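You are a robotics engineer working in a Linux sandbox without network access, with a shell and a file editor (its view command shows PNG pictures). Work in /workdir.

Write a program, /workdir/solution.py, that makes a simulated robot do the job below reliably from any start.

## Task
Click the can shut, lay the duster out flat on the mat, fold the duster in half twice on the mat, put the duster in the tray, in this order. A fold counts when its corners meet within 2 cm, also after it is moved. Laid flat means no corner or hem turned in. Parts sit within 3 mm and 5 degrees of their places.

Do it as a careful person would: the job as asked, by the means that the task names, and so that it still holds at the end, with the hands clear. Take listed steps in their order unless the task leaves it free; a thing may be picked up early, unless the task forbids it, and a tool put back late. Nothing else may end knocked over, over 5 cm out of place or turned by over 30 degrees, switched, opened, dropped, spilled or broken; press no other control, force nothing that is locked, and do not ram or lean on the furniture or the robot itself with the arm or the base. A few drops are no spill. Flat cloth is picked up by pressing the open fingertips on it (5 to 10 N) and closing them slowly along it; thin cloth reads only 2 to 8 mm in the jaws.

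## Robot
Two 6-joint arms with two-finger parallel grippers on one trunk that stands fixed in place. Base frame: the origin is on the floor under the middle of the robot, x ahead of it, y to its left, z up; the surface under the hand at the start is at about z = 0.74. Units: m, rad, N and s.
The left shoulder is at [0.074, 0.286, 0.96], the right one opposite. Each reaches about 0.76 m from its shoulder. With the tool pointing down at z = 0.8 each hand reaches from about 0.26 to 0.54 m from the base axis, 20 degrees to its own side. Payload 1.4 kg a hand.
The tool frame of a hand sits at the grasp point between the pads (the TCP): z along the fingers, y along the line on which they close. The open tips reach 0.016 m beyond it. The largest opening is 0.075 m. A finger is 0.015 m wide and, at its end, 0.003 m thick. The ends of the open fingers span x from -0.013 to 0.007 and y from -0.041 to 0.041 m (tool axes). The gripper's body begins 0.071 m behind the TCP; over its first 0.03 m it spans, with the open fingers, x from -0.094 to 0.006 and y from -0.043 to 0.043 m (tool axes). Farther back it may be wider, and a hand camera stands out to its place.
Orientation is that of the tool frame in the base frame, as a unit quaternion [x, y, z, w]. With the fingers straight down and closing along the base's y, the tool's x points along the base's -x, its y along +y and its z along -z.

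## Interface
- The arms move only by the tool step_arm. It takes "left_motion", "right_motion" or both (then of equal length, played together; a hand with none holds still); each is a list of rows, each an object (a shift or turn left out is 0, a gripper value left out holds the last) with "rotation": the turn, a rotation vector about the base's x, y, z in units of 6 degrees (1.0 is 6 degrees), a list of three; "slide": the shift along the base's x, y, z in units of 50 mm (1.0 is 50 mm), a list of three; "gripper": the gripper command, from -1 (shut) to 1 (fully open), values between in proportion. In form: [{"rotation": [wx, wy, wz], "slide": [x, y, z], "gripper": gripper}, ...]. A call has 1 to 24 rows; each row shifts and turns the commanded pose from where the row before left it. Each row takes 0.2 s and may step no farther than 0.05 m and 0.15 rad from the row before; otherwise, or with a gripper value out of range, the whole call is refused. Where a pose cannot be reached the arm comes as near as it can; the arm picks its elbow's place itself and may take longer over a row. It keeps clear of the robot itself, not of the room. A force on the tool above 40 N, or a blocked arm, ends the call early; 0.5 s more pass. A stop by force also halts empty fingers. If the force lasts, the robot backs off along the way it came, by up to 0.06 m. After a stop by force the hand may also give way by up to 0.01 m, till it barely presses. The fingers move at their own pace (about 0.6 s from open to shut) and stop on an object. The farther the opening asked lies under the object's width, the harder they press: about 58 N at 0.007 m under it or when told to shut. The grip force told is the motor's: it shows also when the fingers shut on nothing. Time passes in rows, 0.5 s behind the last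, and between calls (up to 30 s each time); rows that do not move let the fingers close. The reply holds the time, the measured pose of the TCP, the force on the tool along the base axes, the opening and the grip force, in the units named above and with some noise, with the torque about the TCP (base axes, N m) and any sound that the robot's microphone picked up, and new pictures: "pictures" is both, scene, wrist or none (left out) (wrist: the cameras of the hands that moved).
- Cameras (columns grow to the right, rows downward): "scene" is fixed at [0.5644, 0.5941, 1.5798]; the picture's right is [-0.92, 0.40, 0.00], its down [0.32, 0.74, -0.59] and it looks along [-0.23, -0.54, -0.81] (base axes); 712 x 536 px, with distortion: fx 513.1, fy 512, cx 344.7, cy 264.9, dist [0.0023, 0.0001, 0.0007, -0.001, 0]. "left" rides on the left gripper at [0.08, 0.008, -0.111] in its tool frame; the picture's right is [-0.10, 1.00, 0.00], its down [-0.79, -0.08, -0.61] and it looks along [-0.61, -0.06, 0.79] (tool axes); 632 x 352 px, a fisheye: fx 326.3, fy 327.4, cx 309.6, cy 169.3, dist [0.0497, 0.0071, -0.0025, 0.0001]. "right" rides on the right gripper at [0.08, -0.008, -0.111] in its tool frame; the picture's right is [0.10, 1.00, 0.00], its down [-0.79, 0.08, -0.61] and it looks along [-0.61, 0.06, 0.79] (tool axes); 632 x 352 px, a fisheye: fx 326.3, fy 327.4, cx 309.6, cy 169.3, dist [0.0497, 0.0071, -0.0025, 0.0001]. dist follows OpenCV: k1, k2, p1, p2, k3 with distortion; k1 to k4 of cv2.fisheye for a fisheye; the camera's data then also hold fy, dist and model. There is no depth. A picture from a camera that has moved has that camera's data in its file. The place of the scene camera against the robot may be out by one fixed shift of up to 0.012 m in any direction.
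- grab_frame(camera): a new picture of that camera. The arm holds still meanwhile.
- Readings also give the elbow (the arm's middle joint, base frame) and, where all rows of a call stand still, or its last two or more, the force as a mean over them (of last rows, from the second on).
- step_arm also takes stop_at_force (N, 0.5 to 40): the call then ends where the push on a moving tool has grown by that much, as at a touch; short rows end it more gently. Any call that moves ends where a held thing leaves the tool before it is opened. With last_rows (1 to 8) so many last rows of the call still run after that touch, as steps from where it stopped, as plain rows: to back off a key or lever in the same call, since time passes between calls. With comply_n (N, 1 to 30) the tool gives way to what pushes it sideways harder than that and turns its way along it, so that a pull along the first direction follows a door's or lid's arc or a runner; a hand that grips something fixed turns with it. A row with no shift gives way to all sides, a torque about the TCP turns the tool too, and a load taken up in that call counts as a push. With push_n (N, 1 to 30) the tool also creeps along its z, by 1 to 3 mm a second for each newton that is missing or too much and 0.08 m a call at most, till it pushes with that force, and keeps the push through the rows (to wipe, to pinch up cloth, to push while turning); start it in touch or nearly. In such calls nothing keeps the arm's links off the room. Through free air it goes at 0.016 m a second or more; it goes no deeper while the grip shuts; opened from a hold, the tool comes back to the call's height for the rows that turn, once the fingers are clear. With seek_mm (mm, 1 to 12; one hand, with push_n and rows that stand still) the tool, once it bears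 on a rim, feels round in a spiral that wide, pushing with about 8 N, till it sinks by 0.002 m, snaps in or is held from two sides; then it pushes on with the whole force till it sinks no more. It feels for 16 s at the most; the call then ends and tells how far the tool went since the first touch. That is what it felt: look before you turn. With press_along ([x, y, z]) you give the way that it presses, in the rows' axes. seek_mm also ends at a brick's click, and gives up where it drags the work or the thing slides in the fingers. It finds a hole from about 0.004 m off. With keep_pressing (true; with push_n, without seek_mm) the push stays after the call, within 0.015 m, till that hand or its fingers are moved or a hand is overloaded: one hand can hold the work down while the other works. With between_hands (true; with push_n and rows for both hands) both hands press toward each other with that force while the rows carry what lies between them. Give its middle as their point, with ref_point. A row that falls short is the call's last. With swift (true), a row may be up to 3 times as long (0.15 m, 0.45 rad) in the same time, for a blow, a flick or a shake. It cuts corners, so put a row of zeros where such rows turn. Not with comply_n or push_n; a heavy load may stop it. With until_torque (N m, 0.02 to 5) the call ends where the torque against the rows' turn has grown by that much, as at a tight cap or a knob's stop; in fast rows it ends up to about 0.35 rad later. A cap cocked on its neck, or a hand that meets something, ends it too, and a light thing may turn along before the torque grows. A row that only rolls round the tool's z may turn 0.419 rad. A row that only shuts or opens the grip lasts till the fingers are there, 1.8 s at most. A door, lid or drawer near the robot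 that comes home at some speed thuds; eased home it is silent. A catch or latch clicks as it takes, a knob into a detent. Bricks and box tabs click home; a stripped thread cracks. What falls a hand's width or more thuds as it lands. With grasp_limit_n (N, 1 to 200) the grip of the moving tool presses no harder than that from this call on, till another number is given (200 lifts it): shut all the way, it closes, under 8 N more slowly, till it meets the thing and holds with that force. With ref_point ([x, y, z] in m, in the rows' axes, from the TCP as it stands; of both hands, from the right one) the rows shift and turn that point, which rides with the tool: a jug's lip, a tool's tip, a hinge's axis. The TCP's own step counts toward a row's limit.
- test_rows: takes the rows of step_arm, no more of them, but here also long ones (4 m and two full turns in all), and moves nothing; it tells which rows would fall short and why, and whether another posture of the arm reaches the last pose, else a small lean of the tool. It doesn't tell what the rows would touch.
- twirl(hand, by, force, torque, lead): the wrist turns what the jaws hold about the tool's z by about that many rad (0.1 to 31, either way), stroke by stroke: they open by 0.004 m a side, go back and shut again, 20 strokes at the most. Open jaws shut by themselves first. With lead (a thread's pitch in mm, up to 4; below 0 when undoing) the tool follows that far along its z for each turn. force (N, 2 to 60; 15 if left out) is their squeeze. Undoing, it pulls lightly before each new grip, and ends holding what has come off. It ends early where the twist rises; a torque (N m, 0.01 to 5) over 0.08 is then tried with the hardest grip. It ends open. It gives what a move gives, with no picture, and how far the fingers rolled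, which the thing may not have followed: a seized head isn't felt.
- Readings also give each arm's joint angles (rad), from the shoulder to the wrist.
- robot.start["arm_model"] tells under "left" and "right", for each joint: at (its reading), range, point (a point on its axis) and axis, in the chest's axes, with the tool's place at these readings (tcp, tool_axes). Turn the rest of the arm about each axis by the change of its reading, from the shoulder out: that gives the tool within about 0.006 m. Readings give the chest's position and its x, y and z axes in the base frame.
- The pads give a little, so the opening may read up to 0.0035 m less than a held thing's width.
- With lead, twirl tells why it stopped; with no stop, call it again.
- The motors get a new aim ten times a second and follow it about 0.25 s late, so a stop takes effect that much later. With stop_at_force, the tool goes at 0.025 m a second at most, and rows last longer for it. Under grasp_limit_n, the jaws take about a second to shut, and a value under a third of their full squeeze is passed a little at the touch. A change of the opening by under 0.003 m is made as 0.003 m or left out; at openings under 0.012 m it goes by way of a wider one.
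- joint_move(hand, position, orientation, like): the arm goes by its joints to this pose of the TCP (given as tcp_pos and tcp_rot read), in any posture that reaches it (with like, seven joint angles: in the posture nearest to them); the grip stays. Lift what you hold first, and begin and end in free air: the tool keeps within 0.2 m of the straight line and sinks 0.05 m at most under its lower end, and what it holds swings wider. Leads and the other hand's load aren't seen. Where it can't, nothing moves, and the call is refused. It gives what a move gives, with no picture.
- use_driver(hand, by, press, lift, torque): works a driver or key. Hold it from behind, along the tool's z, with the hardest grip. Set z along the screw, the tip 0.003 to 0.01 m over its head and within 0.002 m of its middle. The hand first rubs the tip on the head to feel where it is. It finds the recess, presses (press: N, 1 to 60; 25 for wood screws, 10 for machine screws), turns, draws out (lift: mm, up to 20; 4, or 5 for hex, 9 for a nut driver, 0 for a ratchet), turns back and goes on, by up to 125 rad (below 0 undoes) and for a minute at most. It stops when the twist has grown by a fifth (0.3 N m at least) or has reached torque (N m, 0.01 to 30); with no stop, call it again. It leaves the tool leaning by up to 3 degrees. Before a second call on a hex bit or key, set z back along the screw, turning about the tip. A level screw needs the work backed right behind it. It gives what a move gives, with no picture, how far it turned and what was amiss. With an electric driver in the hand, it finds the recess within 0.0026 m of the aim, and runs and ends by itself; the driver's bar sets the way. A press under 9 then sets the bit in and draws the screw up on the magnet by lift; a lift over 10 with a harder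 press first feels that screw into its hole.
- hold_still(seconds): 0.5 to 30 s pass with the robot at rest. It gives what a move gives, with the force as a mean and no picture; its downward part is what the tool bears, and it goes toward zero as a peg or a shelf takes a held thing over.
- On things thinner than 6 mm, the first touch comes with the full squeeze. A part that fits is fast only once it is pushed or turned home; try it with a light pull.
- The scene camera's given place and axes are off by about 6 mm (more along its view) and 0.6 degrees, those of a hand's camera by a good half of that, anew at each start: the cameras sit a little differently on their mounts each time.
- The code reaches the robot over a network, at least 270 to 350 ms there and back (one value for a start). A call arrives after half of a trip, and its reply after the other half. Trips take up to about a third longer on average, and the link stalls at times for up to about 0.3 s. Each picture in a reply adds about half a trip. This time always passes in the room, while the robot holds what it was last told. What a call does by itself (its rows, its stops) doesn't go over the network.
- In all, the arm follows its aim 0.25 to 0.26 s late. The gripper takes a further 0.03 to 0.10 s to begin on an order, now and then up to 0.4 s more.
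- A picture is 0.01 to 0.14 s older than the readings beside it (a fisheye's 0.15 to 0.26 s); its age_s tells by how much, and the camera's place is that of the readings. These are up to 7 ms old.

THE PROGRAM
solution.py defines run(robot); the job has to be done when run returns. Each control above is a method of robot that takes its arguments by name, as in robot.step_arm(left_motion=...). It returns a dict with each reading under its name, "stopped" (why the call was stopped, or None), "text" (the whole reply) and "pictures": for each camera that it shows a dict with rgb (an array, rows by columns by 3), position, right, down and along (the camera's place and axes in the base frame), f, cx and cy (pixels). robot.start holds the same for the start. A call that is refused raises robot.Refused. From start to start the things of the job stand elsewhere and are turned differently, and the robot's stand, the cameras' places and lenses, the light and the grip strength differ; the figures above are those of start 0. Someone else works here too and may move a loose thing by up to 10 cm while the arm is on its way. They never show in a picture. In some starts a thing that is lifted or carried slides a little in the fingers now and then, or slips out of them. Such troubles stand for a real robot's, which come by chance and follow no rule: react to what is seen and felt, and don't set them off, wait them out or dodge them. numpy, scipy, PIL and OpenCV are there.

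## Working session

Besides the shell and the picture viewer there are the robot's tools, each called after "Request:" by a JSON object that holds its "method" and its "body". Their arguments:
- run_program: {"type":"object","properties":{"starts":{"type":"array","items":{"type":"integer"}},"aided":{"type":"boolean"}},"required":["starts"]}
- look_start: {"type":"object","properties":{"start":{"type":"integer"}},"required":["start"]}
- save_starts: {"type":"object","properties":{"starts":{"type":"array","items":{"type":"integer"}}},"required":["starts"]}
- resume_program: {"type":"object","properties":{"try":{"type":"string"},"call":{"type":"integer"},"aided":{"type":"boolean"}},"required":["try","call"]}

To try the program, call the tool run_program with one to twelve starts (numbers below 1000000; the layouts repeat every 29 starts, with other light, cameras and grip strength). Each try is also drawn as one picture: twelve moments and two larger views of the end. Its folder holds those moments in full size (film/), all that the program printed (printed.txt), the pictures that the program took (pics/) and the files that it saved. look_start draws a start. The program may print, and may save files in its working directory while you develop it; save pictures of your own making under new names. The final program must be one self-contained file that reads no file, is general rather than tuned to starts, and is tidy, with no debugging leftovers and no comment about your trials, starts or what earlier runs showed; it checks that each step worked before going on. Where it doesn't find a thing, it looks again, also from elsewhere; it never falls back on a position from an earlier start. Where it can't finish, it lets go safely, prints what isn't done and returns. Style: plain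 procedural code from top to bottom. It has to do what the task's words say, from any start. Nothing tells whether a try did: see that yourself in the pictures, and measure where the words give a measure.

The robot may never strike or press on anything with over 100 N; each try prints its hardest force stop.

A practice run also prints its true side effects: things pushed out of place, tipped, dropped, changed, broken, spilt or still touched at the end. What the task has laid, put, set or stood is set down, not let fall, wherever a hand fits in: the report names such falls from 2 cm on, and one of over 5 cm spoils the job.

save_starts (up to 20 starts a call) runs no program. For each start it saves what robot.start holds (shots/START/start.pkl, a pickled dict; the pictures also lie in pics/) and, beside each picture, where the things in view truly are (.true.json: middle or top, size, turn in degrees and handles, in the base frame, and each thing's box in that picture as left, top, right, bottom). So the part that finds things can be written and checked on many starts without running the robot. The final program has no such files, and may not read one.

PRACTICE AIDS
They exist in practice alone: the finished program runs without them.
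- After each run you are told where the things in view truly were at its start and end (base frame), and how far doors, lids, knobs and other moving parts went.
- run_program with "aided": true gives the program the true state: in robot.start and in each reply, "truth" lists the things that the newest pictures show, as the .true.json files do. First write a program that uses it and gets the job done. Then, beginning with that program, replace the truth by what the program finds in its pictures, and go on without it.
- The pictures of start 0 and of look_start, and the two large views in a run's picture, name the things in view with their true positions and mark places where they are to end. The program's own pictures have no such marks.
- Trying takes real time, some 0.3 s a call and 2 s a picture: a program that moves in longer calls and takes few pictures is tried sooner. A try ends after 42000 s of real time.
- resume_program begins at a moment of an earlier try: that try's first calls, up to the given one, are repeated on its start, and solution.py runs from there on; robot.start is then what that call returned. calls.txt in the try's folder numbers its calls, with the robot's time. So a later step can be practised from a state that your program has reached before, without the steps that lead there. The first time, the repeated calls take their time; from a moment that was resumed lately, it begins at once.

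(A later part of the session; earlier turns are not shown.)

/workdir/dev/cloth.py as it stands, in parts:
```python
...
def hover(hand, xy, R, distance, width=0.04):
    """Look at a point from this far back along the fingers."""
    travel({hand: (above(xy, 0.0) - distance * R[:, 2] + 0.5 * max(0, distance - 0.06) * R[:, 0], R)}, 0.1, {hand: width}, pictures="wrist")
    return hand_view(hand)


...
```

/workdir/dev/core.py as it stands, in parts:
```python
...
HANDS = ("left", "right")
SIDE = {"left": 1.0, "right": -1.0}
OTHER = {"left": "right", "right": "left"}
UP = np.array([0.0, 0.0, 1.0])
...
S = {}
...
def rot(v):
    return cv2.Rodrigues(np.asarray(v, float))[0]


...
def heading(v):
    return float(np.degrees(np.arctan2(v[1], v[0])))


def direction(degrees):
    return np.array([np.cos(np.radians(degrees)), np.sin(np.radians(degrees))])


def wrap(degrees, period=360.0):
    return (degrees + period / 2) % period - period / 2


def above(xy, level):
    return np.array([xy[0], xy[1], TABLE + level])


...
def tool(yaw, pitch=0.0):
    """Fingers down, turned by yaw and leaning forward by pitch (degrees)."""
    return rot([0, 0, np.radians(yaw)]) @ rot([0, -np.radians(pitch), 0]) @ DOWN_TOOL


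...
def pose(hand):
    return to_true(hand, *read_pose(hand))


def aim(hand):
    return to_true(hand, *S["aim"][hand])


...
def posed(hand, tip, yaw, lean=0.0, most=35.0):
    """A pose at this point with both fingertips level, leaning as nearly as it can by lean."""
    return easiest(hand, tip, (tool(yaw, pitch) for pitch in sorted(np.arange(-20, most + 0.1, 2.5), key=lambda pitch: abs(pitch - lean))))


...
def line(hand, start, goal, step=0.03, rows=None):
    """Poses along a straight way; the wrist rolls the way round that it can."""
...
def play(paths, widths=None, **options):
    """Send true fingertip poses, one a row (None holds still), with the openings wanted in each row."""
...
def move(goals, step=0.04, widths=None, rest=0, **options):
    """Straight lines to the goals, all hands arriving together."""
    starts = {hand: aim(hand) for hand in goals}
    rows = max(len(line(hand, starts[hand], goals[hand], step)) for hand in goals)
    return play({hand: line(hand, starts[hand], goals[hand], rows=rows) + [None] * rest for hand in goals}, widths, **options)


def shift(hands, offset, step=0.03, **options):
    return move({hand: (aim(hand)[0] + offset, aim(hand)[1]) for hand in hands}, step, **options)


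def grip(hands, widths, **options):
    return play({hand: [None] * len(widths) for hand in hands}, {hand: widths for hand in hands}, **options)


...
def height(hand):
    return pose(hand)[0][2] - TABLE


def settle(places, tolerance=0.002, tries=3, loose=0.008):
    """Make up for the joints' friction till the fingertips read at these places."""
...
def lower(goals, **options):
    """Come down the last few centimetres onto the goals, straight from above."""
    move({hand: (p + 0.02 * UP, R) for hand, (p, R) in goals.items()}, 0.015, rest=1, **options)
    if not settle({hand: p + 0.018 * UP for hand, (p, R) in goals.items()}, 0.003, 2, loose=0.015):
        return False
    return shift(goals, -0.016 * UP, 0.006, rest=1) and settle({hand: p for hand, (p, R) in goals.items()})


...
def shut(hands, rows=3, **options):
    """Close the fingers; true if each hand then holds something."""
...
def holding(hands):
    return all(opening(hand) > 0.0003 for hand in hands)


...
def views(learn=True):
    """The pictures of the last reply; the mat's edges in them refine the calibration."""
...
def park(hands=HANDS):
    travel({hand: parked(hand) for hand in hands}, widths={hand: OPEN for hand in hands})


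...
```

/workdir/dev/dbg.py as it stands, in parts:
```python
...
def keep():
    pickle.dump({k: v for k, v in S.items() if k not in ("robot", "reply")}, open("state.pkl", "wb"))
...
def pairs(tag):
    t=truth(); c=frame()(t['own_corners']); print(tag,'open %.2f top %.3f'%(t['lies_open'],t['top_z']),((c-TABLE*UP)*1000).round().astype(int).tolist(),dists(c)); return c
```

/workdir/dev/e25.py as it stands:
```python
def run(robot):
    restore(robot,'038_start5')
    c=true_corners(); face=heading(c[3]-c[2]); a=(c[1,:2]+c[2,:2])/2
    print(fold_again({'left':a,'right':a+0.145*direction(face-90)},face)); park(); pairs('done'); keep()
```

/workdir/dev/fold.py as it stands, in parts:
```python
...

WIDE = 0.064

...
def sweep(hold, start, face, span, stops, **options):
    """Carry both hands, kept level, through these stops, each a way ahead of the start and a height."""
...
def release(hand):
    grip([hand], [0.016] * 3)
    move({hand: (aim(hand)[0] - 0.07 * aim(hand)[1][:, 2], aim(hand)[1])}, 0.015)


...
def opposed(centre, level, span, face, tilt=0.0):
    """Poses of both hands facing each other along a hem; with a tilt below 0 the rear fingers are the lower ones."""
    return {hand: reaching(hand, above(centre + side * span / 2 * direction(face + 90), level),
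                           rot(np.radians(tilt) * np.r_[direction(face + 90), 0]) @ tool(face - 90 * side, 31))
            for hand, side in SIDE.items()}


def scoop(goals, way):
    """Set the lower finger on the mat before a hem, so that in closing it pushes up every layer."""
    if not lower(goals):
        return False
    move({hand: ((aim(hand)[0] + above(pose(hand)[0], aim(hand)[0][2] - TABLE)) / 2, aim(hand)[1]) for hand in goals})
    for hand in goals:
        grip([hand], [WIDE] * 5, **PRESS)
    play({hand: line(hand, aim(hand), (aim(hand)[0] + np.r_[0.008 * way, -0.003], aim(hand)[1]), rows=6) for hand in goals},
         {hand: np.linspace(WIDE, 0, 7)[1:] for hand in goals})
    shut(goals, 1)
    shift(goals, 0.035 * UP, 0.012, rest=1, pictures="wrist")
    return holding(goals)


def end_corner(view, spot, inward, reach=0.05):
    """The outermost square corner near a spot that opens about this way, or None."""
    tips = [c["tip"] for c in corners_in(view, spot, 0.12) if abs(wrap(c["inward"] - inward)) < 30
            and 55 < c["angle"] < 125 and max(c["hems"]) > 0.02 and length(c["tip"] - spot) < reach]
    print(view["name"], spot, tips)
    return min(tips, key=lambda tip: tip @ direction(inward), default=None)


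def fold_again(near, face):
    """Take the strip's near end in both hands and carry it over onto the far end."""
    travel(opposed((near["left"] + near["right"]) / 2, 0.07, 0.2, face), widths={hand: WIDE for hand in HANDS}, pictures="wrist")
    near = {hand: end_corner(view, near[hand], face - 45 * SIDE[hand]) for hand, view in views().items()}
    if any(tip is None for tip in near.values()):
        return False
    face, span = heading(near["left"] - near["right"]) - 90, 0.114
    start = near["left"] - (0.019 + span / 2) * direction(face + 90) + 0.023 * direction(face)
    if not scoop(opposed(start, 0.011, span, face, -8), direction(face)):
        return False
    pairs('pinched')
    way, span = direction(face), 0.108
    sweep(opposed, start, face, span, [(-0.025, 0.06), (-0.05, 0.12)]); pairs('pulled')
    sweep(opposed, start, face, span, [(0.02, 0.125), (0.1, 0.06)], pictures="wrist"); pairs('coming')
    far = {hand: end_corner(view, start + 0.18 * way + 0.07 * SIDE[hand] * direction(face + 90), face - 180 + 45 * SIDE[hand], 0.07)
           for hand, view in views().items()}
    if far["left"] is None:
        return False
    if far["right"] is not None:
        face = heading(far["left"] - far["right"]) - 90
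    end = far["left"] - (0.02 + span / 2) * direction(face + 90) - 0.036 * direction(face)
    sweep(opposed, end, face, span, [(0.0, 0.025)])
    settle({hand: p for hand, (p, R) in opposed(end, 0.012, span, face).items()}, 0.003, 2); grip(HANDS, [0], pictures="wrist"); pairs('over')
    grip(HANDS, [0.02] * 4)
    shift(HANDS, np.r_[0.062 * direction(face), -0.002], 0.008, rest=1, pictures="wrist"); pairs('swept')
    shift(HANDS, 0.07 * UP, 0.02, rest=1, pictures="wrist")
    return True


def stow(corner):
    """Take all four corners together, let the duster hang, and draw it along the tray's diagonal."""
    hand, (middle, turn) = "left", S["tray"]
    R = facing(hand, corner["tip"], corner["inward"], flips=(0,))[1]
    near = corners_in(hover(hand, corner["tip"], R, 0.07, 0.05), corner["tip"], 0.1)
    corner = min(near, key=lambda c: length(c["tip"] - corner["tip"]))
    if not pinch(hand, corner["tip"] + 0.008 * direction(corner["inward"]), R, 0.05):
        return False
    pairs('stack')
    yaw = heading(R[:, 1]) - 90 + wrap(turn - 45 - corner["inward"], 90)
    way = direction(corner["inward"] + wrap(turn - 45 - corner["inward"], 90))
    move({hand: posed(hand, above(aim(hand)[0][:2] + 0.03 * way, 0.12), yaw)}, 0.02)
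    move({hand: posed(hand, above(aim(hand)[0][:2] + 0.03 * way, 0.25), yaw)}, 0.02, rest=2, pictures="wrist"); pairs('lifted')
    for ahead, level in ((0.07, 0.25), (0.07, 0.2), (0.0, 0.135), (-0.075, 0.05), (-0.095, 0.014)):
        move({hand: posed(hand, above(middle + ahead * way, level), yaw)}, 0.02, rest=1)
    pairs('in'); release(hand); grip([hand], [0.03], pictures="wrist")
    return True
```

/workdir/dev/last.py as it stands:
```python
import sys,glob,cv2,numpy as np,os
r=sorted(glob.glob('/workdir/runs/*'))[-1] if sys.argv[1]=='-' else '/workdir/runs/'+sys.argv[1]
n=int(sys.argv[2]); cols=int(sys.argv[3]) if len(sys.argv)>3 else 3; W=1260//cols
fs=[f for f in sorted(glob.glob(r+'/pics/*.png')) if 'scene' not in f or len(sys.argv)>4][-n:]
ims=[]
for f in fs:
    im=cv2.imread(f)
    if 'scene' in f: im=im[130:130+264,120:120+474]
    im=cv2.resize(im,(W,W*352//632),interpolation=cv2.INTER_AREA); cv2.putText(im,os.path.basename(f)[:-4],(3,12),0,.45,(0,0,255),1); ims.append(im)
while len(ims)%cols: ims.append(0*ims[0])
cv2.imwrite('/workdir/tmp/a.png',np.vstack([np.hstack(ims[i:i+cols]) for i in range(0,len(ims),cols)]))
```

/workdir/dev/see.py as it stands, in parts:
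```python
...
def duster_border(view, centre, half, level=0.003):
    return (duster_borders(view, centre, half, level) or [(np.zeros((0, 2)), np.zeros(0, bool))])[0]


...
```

View /workdir/tmp/a.png

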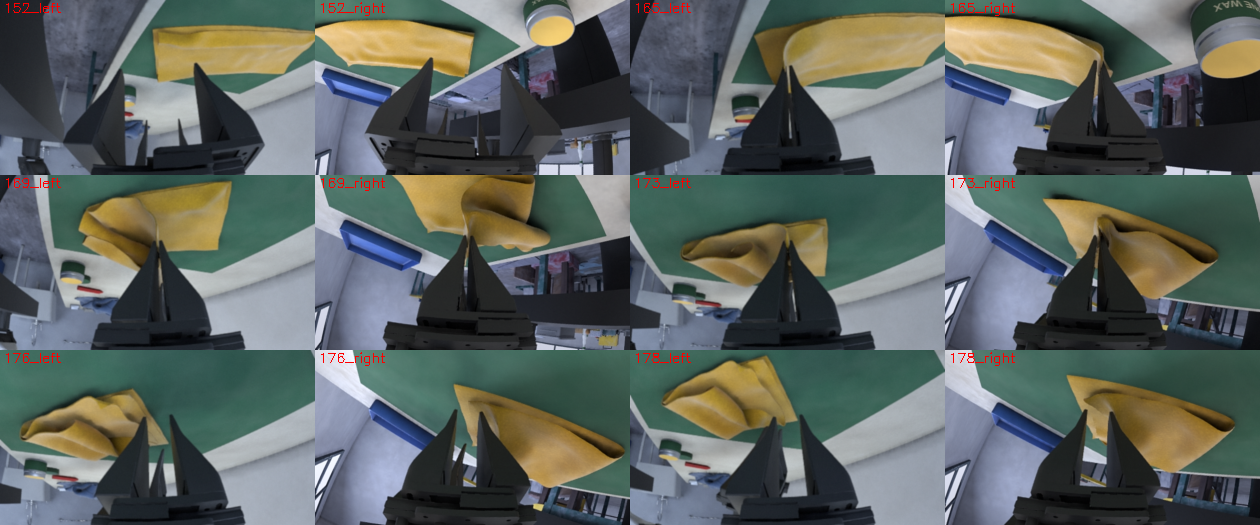

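```bash
cd /workdir/dev && grep STOP ../runs/052_start5/log.txt | cut -c130-700; sed -n '120,128p' ../runs/052_start5/calls.txt | cut -c1-400; grep -n "pinch" ../runs/0[34]*/log.txt | grep -v "settle\|lower" | grep " pinch<" | awk 'NR%2==1' | cut -c9-150 | head -24
```

```text
0.8 STOP stopped in row 5 (left hand): the force on the tool passed its limit at 44 N (the readings are from after the   stops so far: 1, the hardest at 44 N
120 249.5 s step_arm
121 250.7 s step_arm
122 251.9 s step_arm
123 253.1 s step_arm
124 254.9 s step_arm
125 256.8 s step_arm
126 258.5 s step_arm
127 264.4 s step_arm
128 266.0 s step_arm
030_start5/log.txt:18:245 pinch<run l [429 334   2] d[-4 -1 -9] y-90 p-0 f[-2  0  7] o39.7  
032_start5/log.txt:7:247 pinch<run l [425 336   2] d[-6 -3 -9] y-89 p0 r1.3 f[-1  1  6] o49.7  
032_start5/log.txt:16:264 pinch<run l [429 337   2] d[-6  0 -9] y-89 p1 r1.3 f[-2  0  7] o60.2  
033_start5/log.txt:7:247 pinch<run l [425 336   2] d[-6 -3 -9] y-89 p1 r1.3 f[ 0 -1  8] o49.7  
036_start5/log.txt:5:245 pinch<fold_again l [346  74   2] d[-3  0 -9] y46 p1 r-0.7 f[-2  1  7] o54.5  
037_start5/log.txt:11:237 pinch<fold_again l [298 155   1] d[-3  0 -9] y-21 p1 r0.6 f[0 0 8] o49.7  
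037_start5/log.txt:23:262 pinch<fold_again r [387 -22   2] d[ 3  2 -9] y45 p-1 r-0.1 f[-4 -4  6] o40.0  
038_start5/log.txt:20:251 pinch<fold_again l [290 158   1] d[-3 -3 -9] y-15 p-0 r0.7 f[-1  2  5] o50.0  
039_start5/log.txt:8:251 pinch<fold_again l [292 156   1] d[ 2  4 -9] y-14 p-0 r0.1 f[-1  1  6] o50.0  
039_start5/log.txt:20:276 pinch<fold_again r [296 104   3] d[-1  3 -9] y14 p0 r0.3 f[-3 -5  4] o39.7  
040_start5/log.txt:9:252 pinch<fold_again l [289 158   2] d[ 6  2 -9] y-14 p-1 r0.4 f[-2  0  5] o50.0  
040_start5/log.txt:20:276 pinch<fold_again r [295 109   3] d[-1  1 -9] y9 p0 r0.0 f[2 2 6] o39.7  
040_start5/log.txt:51:350 pinch<stow l [353 235   2] d[ 0  6 -9] y-54 p-0 r0.2 f[0 0 9] o65.1  
043_start5/log.txt:9:252 pinch<fold_again l [279 161   0] d[ 6  3 -9] y-14 p-1 r0.3 f[-1  1  7] o40.0  
043_start5/log.txt:21:276 pinch<fold_again r [313  66   3] d[-3  2 -9] y41 p1 r0.2 f[-1 -1  4] o39.7  
043_start5/log.txt:51:342 pinch<stow l [327 231   1] d[ 0  5 -9] y-51 p-0 r0.1 f[0 1 9] o49.7  
044_start5/log.txt:9:252 pinch<fold_again l [281 159   0] d[ 3  4 -9] y-14 p-1 r0.2 f[0 1 8] o40.0  
044_start5/log.txt:21:282 pinch<fold_again r [318  62   2] d[-4  3 -9] y-252 p25 r-1.6 f[-2 -3  5] o39.7  
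045_start5/log.txt:6:248 pinch<run l [281 160   0] d[ 1  4 -9] y-14 p-0 r-0.1 f[0 2 8] o40.0  
045_start5/log.txt:14:266 pinch<run r [310  71   2] d[-1 -2 -9] y39 p1 r0.3 f[-1  0  4] o39.7  
046_start5/log.txt:6:250 pinch<run l [438 183   1] d[-1  6 -9] y-59 p0 r0.6 f[-1  1  6] o75.1  
047_start5/log.txt:9:252 pinch<fold_again l [280 161   0] d[ 4  3 -9] y-14 p-1 r0.2 f[-2  0  7] o40.0  
047_start5/log.txt:20:278 pinch<fold_again r [330  86   6] d[ 2  8 -9] y-254 p24 r-5.6 f[-4 -5  8] o59.7  
```

```bash
cd /workdir/dev && python3 - <<'EOF'
s=open('fold.py').read()
i=s.index('def scoop'); j=s.index('def end_corner')
s=s[:i]+'''def scoop(goals, way):
    """Set the lower finger lightly on the mat before a hem, so that in closing it pushes up every layer."""
    if not lower(goals):
        return False
    lag = {hand: aim(hand)[0] - pose(hand)[0] for hand in goals}
    move({hand: (above(aim(hand)[0], lag[hand][2] - 0.002), aim(hand)[1]) for hand in goals}, 0.005, rest=2)
    play({hand: line(hand, aim(hand), (above(aim(hand)[0][:2] + 0.011 * way, height(hand) - 0.01), aim(hand)[1]), rows=7) for hand in goals},
         {hand: np.linspace(WIDE, 0, 8)[1:] for hand in goals})
    shut(goals, 1)
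    shift(goals, 0.035 * UP, 0.012, rest=1, pictures="wrist")
    return holding(goals)


'''+s[j:]
s=s.replace("WIDE = 0.064","WIDE = 0.05").replace("+ 0.023 * direction(face)","+ 0.018 * direction(face)")
s=s.replace("[(-0.025, 0.06), (-0.05, 0.12)]","[(-0.03, 0.06), (-0.075, 0.12)]").replace("[(0.02, 0.125), (0.1, 0.06)]","[(0.0, 0.125), (0.075, 0.06)]").replace("start + 0.18 * way","start + 0.155 * way")
open('fold.py','w').write(s)
EOF
./mk.sh core.py things.py can.py tray.py see.py cloth.py fold.py dbg.py e25.py
```

```text
dups ['play']
```

Request:
{"method": "resume_program", "body": {"try": "038_start5", "call": 114, "aided": true}}

```text
start 5: the program ran to its end; ended at 281 s after 27 calls; force stops 0; side effects: none; picture: runs/053_start5/film.png
truly, at the start (base frame, m): wax can middle [0.385, -0.018, 0.759], turned 49.0 degrees; wax can lid middle [0.328, -0.136, 0.746], turned 102.0 degrees; duster middle [0.566, -0.032, 0.761], its own corners [[0.52, 0.029, 0.741], [0.477, -0.042, 0.762], [0.624, -0.02, 0.742], [0.635, 0.037, 0.754]], 22% lying open; mat top [0.46, 0.205, 0.74], turned -90.0 degrees; tray top [0.529, 0.399, 0.744], turned -69.0 degrees; crayon middle [0.371, -0.261, 0.748], turned -20.0 degrees; tray middle [0.529, 0.399, 0.755], turned -69.0 degrees
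truly, at the end (base frame, m): wax can middle [0.306, -0.043, 0.759], turned 45.0 degrees; wax can lid middle [0.328, -0.136, 0.746], turned 102.0 degrees; duster middle [0.408, 0.148, 0.748], its own corners [[0.411, 0.243, 0.748], [0.408, 0.246, 0.752], [0.403, 0.232, 0.751], [0.413, 0.242, 0.741]], 24% lying open; mat top [0.46, 0.205, 0.74], turned -90.0 degrees; tray top [0.503, 0.522, 0.744], turned -90.0 degrees; tray middle [0.503, 0.522, 0.755], turned -90.0 degrees; crayon middle [0.371, -0.261, 0.748], turned -20.0 degrees
right [0.355 0.038] [array([0.345, 0.052])]
left [0.281 0.162] [array([0.277, 0.162])]
pinched open 0.47 top 0.782 [[519, 312, 9], [300, 174, 42], [298, 167, 27], [522, 311, 1]] [26, 2, 27, 1, 27, 26]
pulled open 0.39 top 0.880 [[415, 238, 9], [224, 130, 131], [222, 123, 115], [418, 237, 1]] [25, 2, 25, 1, 25, 26]
coming open 0.27 top 0.817 [[415, 237, 9], [345, 209, 76], [342, 202, 61], [418, 237, 1]] [10, 2, 10, 1, 10, 11]
right [0.501 0.128] []
left [0.428 0.248] [array([0.416, 0.242])]
over open 0.24 top 0.779 [[418, 235, 14], [387, 221, 28], [390, 219, 6], [420, 236, 1]] [4, 2, 3, 1, 3, 5]
swept open 0.24 top 0.777 [[414, 242, 8], [412, 244, 12], [407, 230, 11], [416, 241, 1]] [0, 1, 2, 1, 1, 1]
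True
done open 0.24 top 0.781 [[414, 242, 8], [411, 245, 12], [406, 231, 11], [416, 241, 1]] [1, 1, 2, 1, 1, 1]
```

```bash
cd /workdir/dev && python3 last.py - 12 4; cut -c1-170 $(ls -d ../runs/* | tail -1)/log.txt | tail -15
```

```text
251 settle<lower l [304 155  12] d[ 5  4 -5] y-57 p30 r7.6 f[ 0 -1  1] o50.0 r [361  59  11] d[ 5 -7 -3] y-238 p31 r-9.1 f[-1  0  2] o49.7  
253 scoop<fold_again l [303 155   2] d[ 6  3 -9] y-57 p30 r7.2 f[-4  4 17] o50.0 r [361  59   6] d[  4  -8 -11] y-238 p31 r-9.2 f[ 0 -1  5] o49.7  
255 scoop<fold_again l [316 151   1] d[ 3 13 -9] y-58 p33 r7.2 f[-4  0  6] o5.4 r [367  67   4] d[  8 -10  -8] y-238 p32 r-9.5 f[-4 -3  4] o1.9  
256 shut<scoop l [316 151   1] d[ 2 13 -9] y-58 p33 r7.2 f[-3  0  6] o5.4 r [367  67   4] d[  8 -10  -8] y-238 p32 r-9.5 f[-4 -3  5] o1.9  
258 scoop<fold_again l [314 156  27] d[4 8 1] y-58 p32 r7.4 f[ 1 -1 -2] o2.2 r [363  63  14] d[12 -6 17] y-238 p32 r-7.9 f[-1  1 -2] o1.9  
261 sweep<fold_again l [238 107 118] d[2 6 2] y-58 p31 r0.1 f[ 1  0 -2] o2.2 r [296  28 128] d[ 0 -7  9] y-238 p32 r-1.8 f[2 3 0] o1.9  
264 sweep<fold_again l [359 190  60] d[9 2 0] y-57 p30 r-0.2 f[-3  1  1] o2.2 r [413 102  64] d[11 -2  2] y-238 p32 r-4.8 f[-3 -1  0] o1.9  
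267 sweep<fold_again l [385 204  27] d[11  2 -2] y-57 p30 r-0.3 f[-2 -1  1] o2.2 r [441 115  27] d[12 -1  1] y-238 p33 r-9.3 f[-4 -4  2] o1.9  
268 settle<fold_again l [397 205  12] d[10  3 -3] y-58 p30 r-0.3 f[-3 -1  1] o2.2 r [456 118  15] d[ 8 -5 -3] y-238 p33 r-10.5 f[-5 -2  1] o1.9  
270 settle<fold_again l [398 205  13] d[ 7  4 -4] y-58 p30 r-0.1 f[-2  0  0] o2.2 r [454 117   8] d[ 6 -8  1] y-238 p33 r-10.7 f[3 4 2] o1.9  
271 fold_again<run l [398 205  13] d[ 7  4 -4] y-58 p30 r-0.1 f[ 0 -1  1] o2.2 r [454 117   8] d[ 6 -8  1] y-238 p33 r-10.7 f[3 4 2] o1.9  
274 fold_again<run l [399 205  13] d[ 7  4 -4] y-58 p30 r-0.0 f[-1  0  1] o20.0 r [454 118   9] d[  6 -10   1] y-238 p33 r-10.9 f[0 0 1] o19.7  
276 fold_again<run l [434 226  14] d[24 15 -7] y-57 p30 r1.1 f[-3 -1  0] o20.0 r [483 135  12] d[0 0 0] y-239 p33 r-11.6 f[-3 -2  0] o19.7   right hand out of reach, appr
278 fold_again<run l [431 227  54] d[27 14 23] y-57 p30 r-0.1 f[ 0 -1 -2] o20.0 r [480 131  42] d[0 0 0] y-238 p33 r-10.8 f[-1 -1  0] o19.7   right hand out of reach, app
280 travel<park l [430 227  73] d[-210  183  157] y-57 p29 r-0.7 f[ 0  0 -2] o74.5 r [474 126  49] d[0 0 0] y-238 p33 r-9.2 f[ 0  1 -1] o74.8   right hand out of reach, a
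```

View /workdir/tmp/a.png

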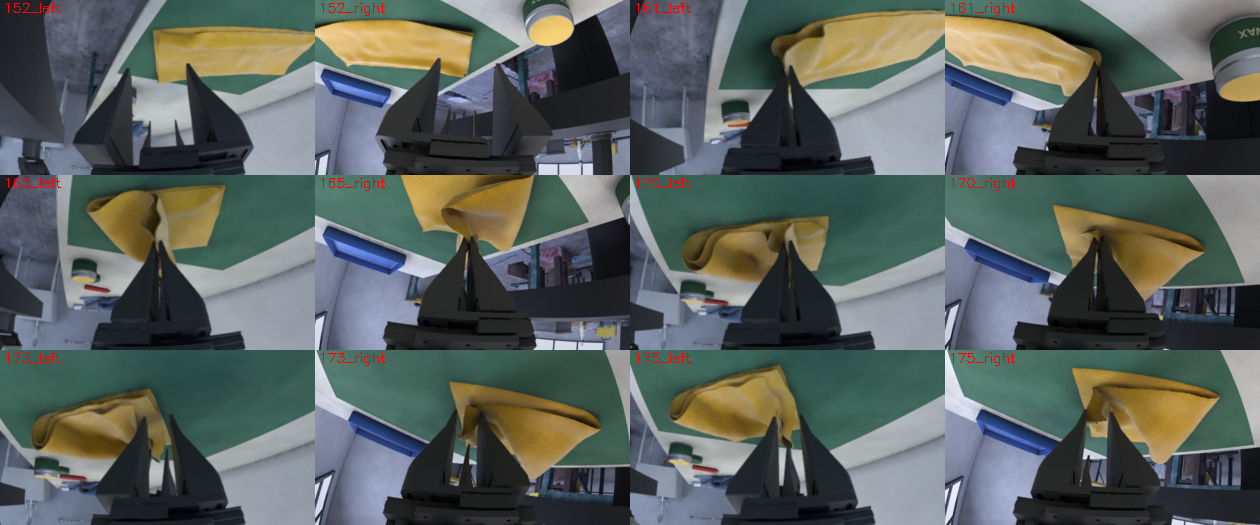

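```bash
cd /workdir/dev && cat tray.py && python3 - <<'EOF'
s=open('fold.py').read()
i=s.index('def scoop'); j=s.index('def end_corner')
s=s[:i]+'''def scoop(goals, way):
    """With one finger on the mat before a hem and one on the cloth, push up every layer toward the second and lift them."""
    if not lower(goals):
        return False
    move({hand: (above(aim(hand)[0], aim(hand)[0][2] - pose(hand)[0][2] - 0.002), aim(hand)[1]) for hand in goals}, 0.005, rest=1)
    play({hand: line(hand, aim(hand), (aim(hand)[0] + np.r_[0.017 * way, 0], aim(hand)[1]), rows=6) + [None] for hand in goals},
         {hand: np.linspace(WIDE, 0, 7)[1:] for hand in goals}, push_n=5, press_along=[0, 0, -1])
    shut(goals, 1)
    shift(goals, 0.035 * UP, 0.012, rest=1, pictures="wrist")
    return holding(goals)


'''+s[j:]
s=s.replace("WIDE = 0.05","WIDE = 0.044").replace("+ 0.018 * direction(face)","+ 0.014 * direction(face)").replace("opposed(start, 0.011, span, face, -8)","opposed(start, 0.01, span, face, -4)")
s=s.replace("tool(face - 90 * side, 31))","tool(face - 90 * side, 30))").replace("(0.019 + span / 2)","(0.017 + span / 2)").replace("- 90, 0.114","- 90, 0.116")
i=s.index("    way, span = direction(face), 0.108"); j=s.index("def stow")
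s=s[:i]+'''    span = 0.108
    sweep(opposed, start, face, span, [(-0.03, 0.06)])
    face, start = 12, np.array([0.295, 0.085])
    sweep(opposed, start, face, span, [(-0.02, 0.1), (-0.075, 0.125)]); pairs('pulled')
    sweep(opposed, start, face, span, [(0.0, 0.125), (0.075, 0.06)], pictures="wrist"); pairs('coming')
    far = {hand: end_corner(view, start + 0.155 * direction(face) + 0.07 * SIDE[hand] * direction(face + 90), face - 180 + 45 * SIDE[hand], 0.09)
           for hand, view in views().items()}
    if far["left"] is None:
        return False
    if far["right"] is not None:
        face = heading(far["left"] - far["right"]) - 90
    end = far["left"] - (0.02 + span / 2) * direction(face + 90) - 0.032 * direction(face)
    sweep(opposed, end, face, span, [(0.0, 0.025)])
    settle({hand: p for hand, (p, R) in opposed(end, 0.012, span, face).items()}, 0.003, 2); grip(HANDS, [0], pictures="wrist"); pairs('over')
    grip(HANDS, [0.02] * 4)
    sweep(opposed, end, face, span, [(0.02, 0.008), (0.04, 0.007), (0.055, 0.007), (0.06, 0.08)], pictures="wrist"); pairs('swept')
    return True


'''+s[j:]
open('fold.py','w').write(s)
EOF
./mk.sh core.py things.py can.py tray.py see.py cloth.py fold.py dbg.py e25.py
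```

```text
# ---------------------------------------------------------------- the tray

def wall_grip(tray, wall, along, flip, lean):
    """The hand's pose on one of the tray's walls."""
    middle, turn = tray
    xy = middle + (TRAY_SIDE / 2 - 0.003) * direction(turn + wall) + along * direction(turn + wall + 90)
    return above(xy, 0.013), tool(turn + wall + flip, lean)


def slide_tray(tray, goal, posts):
    """Slide the tray by one wall; gives the hand's poses at the start and the end, or None."""
    hand = "left"
    goal = goal[0], tray[1] + wrap(goal[1] - tray[1], 90)

    def cost(choice):
        poses = [wall_grip(place, *choice) for place in (tray, goal)]
        return (abs(choice[1]) * 10 + abs(choice[3]) / 20 + 30 * max(0, 0.3 - min(margin(hand, *p) for p in poses))
                + sum(abs(wrap(heading(-R[:, 0]) - heading(p - shoulder(hand)))) / 180 for p, R in poses)
                + 150 * max(0, 0.03 - min(clearance(hand_points(*p, 0.045), posts) for p in poses)))

    choice = min(((wall, along, flip, lean) for wall in (0, 90, 180, 270) for along in (-0.06, 0, 0.06)
                  for flip in (-90, 90) for lean in (0, 10, 20)), key=cost)
    p, R = wall_grip(tray, *choice)
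    travel({hand: (p + 0.035 * UP, R)}, widths={hand: 0.045})
    settle({hand: p + 0.03 * UP}, 0.004)
    if not (shift([hand], -0.028 * UP, 0.005, stop_at_force=8) and settle({hand: p}, 0.003)):
        return None
    grip([hand], [0], grasp_limit_n=25)
    if not 0.0015 < opening(hand) < 0.012:
        return None
    before, off = pose(hand), aim(hand)[0] - pose(hand)[0]
    rows = int(max(length(goal[0] - tray[0]) / 0.015, abs(goal[1] - tray[1]) / 4)) + 1
    path = [wall_grip((tray[0] + t * (goal[0] - tray[0]), tray[1] + t * (goal[1] - tray[1])), *choice) for t in np.arange(1, rows + 1) / rows]
    play({hand: [(q + off * UP, Q) for q, Q in path] + [None] * 2})
    settle({hand: path[-1][0]}, 0.004, 1)
    return before, pose(hand)


def move_tray(goal, posts, tolerance):
    """Bring the tray to a place, looking after each slide. The place that it came from is kept."""
    slid = None
    for attempt in range(5):
        tray = search_tray()
        if tray is None:
            park()
            continue
        if slid and "tray_home" not in S:
            (p0, R0), (p1, R1) = slid
            back = R0 @ R1.T
            S["tray_home"] = p0[:2] + back[:2, :2] @ (tray[0] - p1[:2]), tray[1] + heading(back[:, 0])
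        S["tray"], place = tray, goal(tray)
        if length(place[0] - tray[0]) < tolerance and abs(wrap(place[1] - tray[1], 90)) < 6:
            return True
        if attempt < 4:
            slid = slide_tray(tray, place, posts)
            grip(["left"], [0.045] * 2, grasp_limit_n=200)
            shift(["left"], 0.06 * UP, 0.02)
            park()
    return False


def clear_mat():
    """Slide the tray off the mat, to its left."""
    x, y, turn, _, half = S["mat"]
    return move_tray(lambda tray: (np.array([np.clip(tray[0][0], x - 0.05, 0.5), y + half + 0.145]), np.degrees(turn)), np.zeros((0, 3)), 0.015)
dups ['play']
```

Request:
{"method": "resume_program", "body": {"try": "038_start5", "call": 114, "aided": true}}

```text
start 5: the program ran to its end; ended at 274 s after 20 calls; force stops 0; side effects: none; picture: runs/054_start5/film.png
truly, at the start (base frame, m): wax can middle [0.385, -0.018, 0.759], turned 49.0 degrees; wax can lid middle [0.328, -0.136, 0.746], turned 102.0 degrees; duster middle [0.566, -0.032, 0.761], its own corners [[0.52, 0.029, 0.741], [0.477, -0.042, 0.762], [0.624, -0.02, 0.742], [0.635, 0.037, 0.754]], 22% lying open; mat top [0.46, 0.205, 0.74], turned -90.0 degrees; tray top [0.529, 0.399, 0.744], turned -69.0 degrees; crayon middle [0.371, -0.261, 0.748], turned -20.0 degrees; tray middle [0.529, 0.399, 0.755], turned -69.0 degrees
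truly, at the end (base frame, m): wax can middle [0.306, -0.043, 0.759], turned 45.0 degrees; wax can lid middle [0.328, -0.136, 0.746], turned 102.0 degrees; duster middle [0.344, 0.109, 0.744], its own corners [[0.384, 0.205, 0.749], [0.382, 0.188, 0.761], [0.374, 0.19, 0.762], [0.387, 0.203, 0.741]], 27% lying open; mat top [0.46, 0.205, 0.74], turned -90.0 degrees; tray top [0.503, 0.522, 0.744], turned -90.0 degrees; crayon middle [0.371, -0.261, 0.748], turned -20.0 degrees; blue shorts middle [0.475, -0.525, 0.766], its own corners (two of the hem, then the upper outer ends) [[0.503, -0.448, 0.741], [0.511, -0.625, 0.741], [0.47, -0.514, 0.761], [0.5, -0.505, 0.768]], the middle of its top edge [0.515, -0.454, 0.765], 21% lying open; tray middle [0.503, 0.522, 0.755], turned -90.0 degrees
right [0.355 0.038] [array([0.345, 0.052])]
left [0.281 0.162] [array([0.277, 0.162])]
pinched open 0.47 top 0.782 [[523, 309, 10], [306, 166, 31], [304, 171, 23], [526, 308, 1]] [26, 1, 26, 1, 26, 26]
pulled open 0.38 top 0.881 [[386, 204, 10], [204, 126, 130], [203, 131, 122], [390, 202, 1]] [23, 1, 23, 1, 23, 24]
coming open 0.27 top 0.821 [[386, 204, 10], [341, 162, 64], [340, 165, 57], [390, 202, 1]] [8, 1, 8, 1, 8, 9]
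right [0.461 0.049] [array([0.447, 0.068])]
left [0.432 0.186] []
False
done open 0.27 top 0.762 [[387, 203, 9], [385, 186, 21], [377, 188, 22], [390, 201, 1]] [2, 1, 3, 1, 2, 3]
```

```bash
cd /workdir/dev && python3 last.py - 12 4; cut -c1-170 $(ls -d ../runs/* | tail -1)/log.txt | tail -15
```

```text
244 travel<fold_again l [265 186  73] d[ 2  0 -3] y-58 p29 r0.0 f[0 0 2] o44.0 r [375   9  81] d[ -6   5 -11] y-240 p29 r-0.9 f[1 0 0] o43.7  
247 lower<scoop l [286 157  28] d[12 -2  2] y-58 p28 r3.0 f[-1  1  1] o44.0 r [358  61  33] d[ 1 -6 -3] y-238 p30 r-5.4 f[0 1 1] o43.7  
248 settle<lower l [304 150  31] d[ 6  3 -1] y-58 p29 r3.7 f[-2  0  1] o44.0 r [357  57  28] d[ 4 -7 -4] y-238 p30 r-5.2 f[0 1 2] o43.7  
249 settle<lower l [299 154  29] d[ 5  4 -2] y-57 p29 r3.3 f[1 0 1] o44.0 r [357  57  28] d[ 5 -8 -3] y-238 p30 r-5.2 f[0 0 2] o43.7  
251 lower<scoop l [300 154  15] d[ 4  4 -5] y-57 p29 r3.7 f[ 0 -1  1] o44.0 r [358  57  12] d[ 4 -8 -3] y-238 p30 r-5.2 f[-1  0  2] o43.7  
252 settle<lower l [299 155  10] d[ 3  3 -4] y-57 p29 r3.6 f[1 0 2] o44.0 r [358  57  11] d[ 5 -9 -5] y-238 p30 r-5.4 f[0 0 2] o43.7  
254 scoop<fold_again l [298 155   1] d[ 4  4 -7] y-58 p29 r3.4 f[-2  2 11] o44.0 r [359  56   4] d[  4  -8 -11] y-238 p30 r-5.1 f[-1  0  5] o43.7  
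256 scoop<fold_again l [314 158   1] d[ 3 10 -6] y-58 p31 r3.7 f[-5  1  7] o6.7 r [371  68   3] d[  6 -11  -6] y-238 p31 r-6.1 f[-5 -3  6] o2.4  
257 shut<scoop l [314 158   1] d[ 3 10 -6] y-58 p31 r3.7 f[-4  0  7] o6.7 r [371  68   3] d[  6 -11  -6] y-238 p31 r-6.1 f[-5 -3  5] o2.4  
259 scoop<fold_again l [314 159  27] d[3 9 3] y-58 p30 r3.6 f[ 1 -2 -3] o6.7 r [367  66  11] d[11 -9 21] y-238 p31 r-4.5 f[-2  2  0] o2.4  
261 sweep<fold_again l [274 131  59] d[1 5 1] y-58 p30 r-0.2 f[ 2 -1 -2] o6.7 r [331  47  59] d[ 0 -3 19] y-238 p30 r-1.2 f[ 3  4 -1] o2.4  
264 sweep<fold_again l [211 114 128] d[ 0  8 -3] y-78 p30 r0.2 f[ 3 -1  0] o6.5 r [231  18 126] d[ 2 -2 16] y-257 p30 r0.0 f[2 2 0] o2.4  
267 sweep<fold_again l [347 153  59] d[10  0  1] y-77 p29 r-0.6 f[-4  0  0] o6.5 r [370  48  70] d[ 9  0 10] y-257 p30 r-0.6 f[-3 -2  1] o2.4  
273 travel<park l [215 407 227] d[5 3 3] y20 p-1 r-0.2 f[-2 -1 -1] o74.8 r [ 213 -407  215] d[ 7 -3 15] y-20 p-0 r0.3 f[-1  2 -2] o75.1  
```

View /workdir/tmp/a.png

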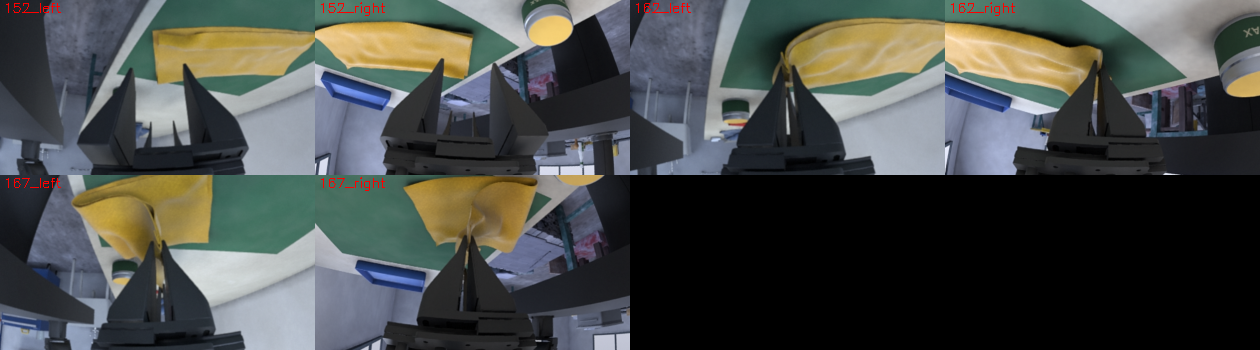

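```bash
cd /workdir/dev && python3 - <<'EOF'
s=open('fold.py').read()
i=s.index("    face, start = 12, np.array")
s=s[:i]+'''    face, start = 12, np.array([0.31, 0.09])
    sweep(opposed, start, face, span, [(-0.02, 0.1), (-0.06, 0.125)]); pairs('pulled')
    far = {hand: start + 0.145 * direction(face) + 0.074 * SIDE[hand] * direction(face + 90) for hand in HANDS}
    for stops, reach in (([(-0.13, 0.125), (-0.07, 0.07)], 0.07), ([(-0.045, 0.035)], 0.025)):
        sweep(opposed, far["left"] - (0.02 + span / 2) * direction(face + 90), face, span, stops, pictures="wrist")
        seen = views()
        for hand in HANDS:
            tips = [end_corner(seen[eye], far[hand], face - 180 + 45 * SIDE[hand], reach) for eye in (hand, OTHER[hand])]
            far[hand] = next(tip for tip in tips + [far[hand]] if tip is not None)
        face += np.clip(wrap(heading(far["left"] - far["right"]) - 90 - face), -15, 15)
    pairs('coming')
    end = far["left"] - (0.02 + span / 2) * direction(face + 90) - 0.034 * direction(face)
    sweep(opposed, end, face, span, [(0.0, 0.02)])
    settle({hand: p for hand, (p, R) in opposed(end, 0.012, span, face).items()}, 0.003, 2); grip(HANDS, [0], pictures="wrist"); pairs('over')
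    grip(HANDS, [0.02] * 4)
    sweep(opposed, end, face, span, [(0.02, 0.008), (0.04, 0.007), (0.055, 0.007), (0.06, 0.08)], pictures="wrist"); pairs('swept')
    S["open_end"] = far, face
    return True


def stow(far, face):
    """Scoop up the open end of the folded duster, let it hang, and draw it into the tray."""
    hand, (middle, turn) = "left", S["tray"]
    spot = 0.55 * far["left"] + 0.45 * far["right"]
    view = hover(hand, spot, tool(face - 90), 0.12, WIDE)
    border, sure = duster_border(view, spot, 0.1, 0.006)
    along, across = (border - spot) @ direction(face), (border - spot) @ direction(face + 90)
    spot = spot + along[sure & (np.abs(across) < 0.015)].max() * direction(face); print(spot)
    R = rot(np.radians(6) * np.r_[direction(face + 90), 0]) @ tool(face - 90)
    if not scoop({hand: (above(spot - 0.014 * direction(face), 0.012), R)}, -direction(face)):
        return False
    pairs('stack')
    way = 90 + wrap(turn, 90)
    move({hand: posed(hand, above(aim(hand)[0][:2] - 0.04 * direction(face), 0.17), face - 90)}, 0.02, rest=2, pictures="wrist"); pairs('lifted')
    for ahead, level in ((-0.05, 0.17), (-0.05, 0.135), (-0.01, 0.085), (0.04, 0.035), (0.048, 0.012)):
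        move({hand: posed(hand, above(middle + ahead * direction(way), level), way - 90)}, 0.02, rest=1)
    grip([hand], [0], pictures="wrist"); pairs('in'); release(hand); grip([hand], [0.05], pictures="wrist")
    return True
'''
open('fold.py','w').write(s)
EOF
cat >> e25.py <<'EOF'
    print(stow(*S['open_end'])); park(); pairs('stowed'); keep()
EOF
./mk.sh core.py things.py can.py tray.py see.py cloth.py fold.py dbg.py e25.py
```

```text
dups ['play']
```

Request:
{"method": "resume_program", "body": {"try": "038_start5", "call": 114, "aided": true}}

```text
start 5: the program ran to its end; ended at 340 s after 55 calls; force stops 0; side effects: none; picture: runs/055_start5/film.png
truly, at the start (base frame, m): wax can middle [0.385, -0.018, 0.759], turned 49.0 degrees; wax can lid middle [0.328, -0.136, 0.746], turned 102.0 degrees; duster middle [0.566, -0.032, 0.761], its own corners [[0.52, 0.029, 0.741], [0.477, -0.042, 0.762], [0.624, -0.02, 0.742], [0.635, 0.037, 0.754]], 22% lying open; mat top [0.46, 0.205, 0.74], turned -90.0 degrees; tray top [0.529, 0.399, 0.744], turned -69.0 degrees; crayon middle [0.371, -0.261, 0.748], turned -20.0 degrees; tray middle [0.529, 0.399, 0.755], turned -69.0 degrees
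truly, at the end (base frame, m): wax can middle [0.306, -0.043, 0.759], turned 45.0 degrees; wax can lid middle [0.328, -0.136, 0.746], turned 102.0 degrees; duster middle [0.49, 0.45, 0.75], its own corners [[0.414, 0.322, 0.741], [0.431, 0.592, 0.757], [0.438, 0.592, 0.758], [0.412, 0.318, 0.741]], 48% lying open; mat top [0.46, 0.205, 0.74], turned -90.0 degrees; tray top [0.503, 0.522, 0.744], turned -90.0 degrees; crayon middle [0.371, -0.261, 0.748], turned -20.0 degrees; blue shorts middle [0.475, -0.525, 0.766], its own corners (two of the hem, then the upper outer ends) [[0.503, -0.448, 0.741], [0.511, -0.625, 0.741], [0.47, -0.514, 0.761], [0.5, -0.505, 0.768]], the middle of its top edge [0.515, -0.454, 0.765], 21% lying open; tray middle [0.503, 0.522, 0.755], turned -90.0 degrees
right [0.355 0.038] [array([0.345, 0.052])]
left [0.281 0.162] [array([0.277, 0.162])]
pinched open 0.48 top 0.782 [[522, 309, 9], [304, 166, 32], [301, 171, 24], [525, 308, 1]] [26, 1, 26, 1, 26, 27]
pulled open 0.39 top 0.880 [[413, 228, 10], [235, 138, 130], [233, 142, 123], [416, 226, 1]] [23, 1, 24, 1, 23, 24]
left [0.436 0.193] []
right [0.436 0.193] [array([0.416, 0.227])]
right [0.467 0.048] [array([0.478, 0.09 ])]
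left [0.467 0.048] [array([0.474, 0.099])]
left [0.416 0.227] [array([0.414, 0.229])]
right [0.416 0.227] []
right [0.478 0.09 ] [array([0.478, 0.092])]
left [0.478 0.09 ] [array([0.471, 0.102])]
coming open 0.24 top 0.793 [[413, 226, 9], [370, 197, 42], [369, 200, 36], [416, 225, 1]] [6, 1, 6, 1, 6, 7]
over open 0.24 top 0.768 [[411, 225, 16], [387, 204, 17], [386, 207, 10], [416, 225, 1]] [3, 1, 4, 2, 3, 4]
swept open 0.25 top 0.776 [[416, 241, 8], [432, 236, 18], [429, 224, 24], [418, 240, 1]] [2, 1, 3, 1, 3, 2]
True
done open 0.25 top 0.776 [[416, 241, 8], [432, 236, 18], [429, 224, 24], [418, 240, 1]] [2, 1, 3, 1, 3, 2]
[0.466 0.178]
stack open 0.24 top 0.779 [[416, 241, 8], [426, 232, 28], [425, 223, 33], [418, 240, 1]] [2, 1, 4, 1, 3, 3]
lifted open 0.22 top 0.907 [[416, 241, 8], [376, 209, 159], [373, 199, 166], [418, 240, 1]] [16, 1, 18, 1, 17, 17]
in open 0.46 top 0.783 [[417, 320, 1], [437, 591, 18], [447, 593, 17], [415, 316, 1]] [27, 1, 28, 0, 28, 28]
True
stowed open 0.48 top 0.774 [[417, 320, 1], [434, 590, 17], [441, 590, 18], [415, 316, 1]] [27, 1, 28, 0, 27, 28]
```

```bash
cd /workdir/dev && python3 last.py - 13 4; cut -c1-170 $(ls -d ../runs/* | tail -1)/log.txt | tail -28 | grep -v settle.lower
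```

```text
273 settle<fold_again l [392 196  13] d[ 9  3 -3] y-64 p29 r-0.4 f[-3  0  1] o6.2 r [441 103  16] d[ 5 -5  4] y-245 p31 r-3.8 f[-6 -4  0] o2.2  
274 settle<fold_again l [393 196  12] d[ 8  3 -4] y-64 p29 r-0.1 f[-3  0  2] o6.2 r [439 101   9] d[ 3 -7  6] y-245 p31 r-3.3 f[4 2 3] o2.2  
275 fold_again<run l [393 196  12] d[ 8  3 -4] y-64 p29 r-0.1 f[-2 -1  1] o6.2 r [439 101   9] d[ 3 -7  6] y-245 p31 r-3.3 f[4 2 4] o2.2  
283 fold_again<run l [393 198  10] d[ 8  2 -2] y-64 p29 r-0.5 f[-3  0  1] o20.3 r [438 101   9] d[ 4 -7  6] y-245 p31 r-3.3 f[0 0 0] o20.0  
286 sweep<fold_again l [439 221  73] d[7 2 7] y-64 p28 r-0.5 f[ 0 -1 -1] o20.3 r [481 124  59] d[11  0 29] y-246 p34 r-15.7 f[ 0  0 -1] o20.0  
292 travel<park l [216 404 226] d[4 6 4] y20 p-1 r-0.4 f[ 0  0 -2] o75.1 r [ 213 -408  214] d[ 7 -2 16] y-20 p-0 r-1.0 f[-2  2 -1] o74.5  
297 travel<hover l [419 193 122] d[11  2 -2] y-64 p-1 r-0.3 f[-4  2  0] o44.0  
300 lower<scoop l [445 173  38] d[ 8  0 -6] y-64 p-2 r-5.5 f[-4  2  1] o44.0  
303 lower<scoop l [456 170  17] d[ 6  2 -9] y-64 p-1 r-5.1 f[-2  2  1] o44.0  
308 scoop<stow l [450 175   6] d[ 7  1 -4] y-64 p-2 r-5.5 f[-2  1  1] o44.0  
310 scoop<stow l [446 171   4] d[-4 -3 -6] y-64 p-1 r-4.5 f[ 4 -1  6] o1.9  
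311 shut<scoop l [446 171   4] d[-4 -3 -6] y-64 p-1 r-4.5 f[5 0 6] o1.9  
313 scoop<stow l [436 171  17] d[ 6 -3 15] y-64 p-2 r-6.3 f[ 2  0 -2] o1.9  
316 stow<run l [398 151 154] d[ 7  0 16] y-64 p-2 r-1.5 f[ 0  0 -2] o1.9  
322 stow<run l [497 481 172] d[ 6  1 -2] y0 p15 r0.9 f[-6 -3 -2] o1.9  
323 stow<run l [498 480 141] d[ 5  2 -6] y0 p12 r0.2 f[0 1 2] o1.9  
325 stow<run l [495 518  86] d[ 9  3 -1] y1 p11 r0.2 f[-3 -2  0] o1.9  
327 stow<run l [494 567  37] d[ 9  5 -2] y1 p13 r0.1 f[-4 -3  0] o1.9  
328 stow<run l [493 573  14] d[10  6 -2] y1 p13 r-0.2 f[-5 -3  1] o1.9  
329 stow<run l [493 573  14] d[10  6 -2] y1 p13 r-0.2 f[-4 -4  2] o1.9  
332 release<stow l [494 573  15] d[ 9  6 -3] y1 p13 r-0.0 f[0 0 0] o15.9  
334 release<stow l [482 578  64] d[ 3  2 15] y1 p14 r0.1 f[5 4 0] o15.9  
336 stow<run l [482 577  63] d[ 3  2 16] y1 p13 r0.1 f[-1  0  1] o50.0  
339 travel<park l [218 411 227] d[ 2 -1  3] y21 p-0 r-0.1 f[1 0 1] o75.1 r [ 219 -411  232] d[ 1  1 -2] y-20 p-0 r-1.1 f[-3  1 -2] o74.5  
```

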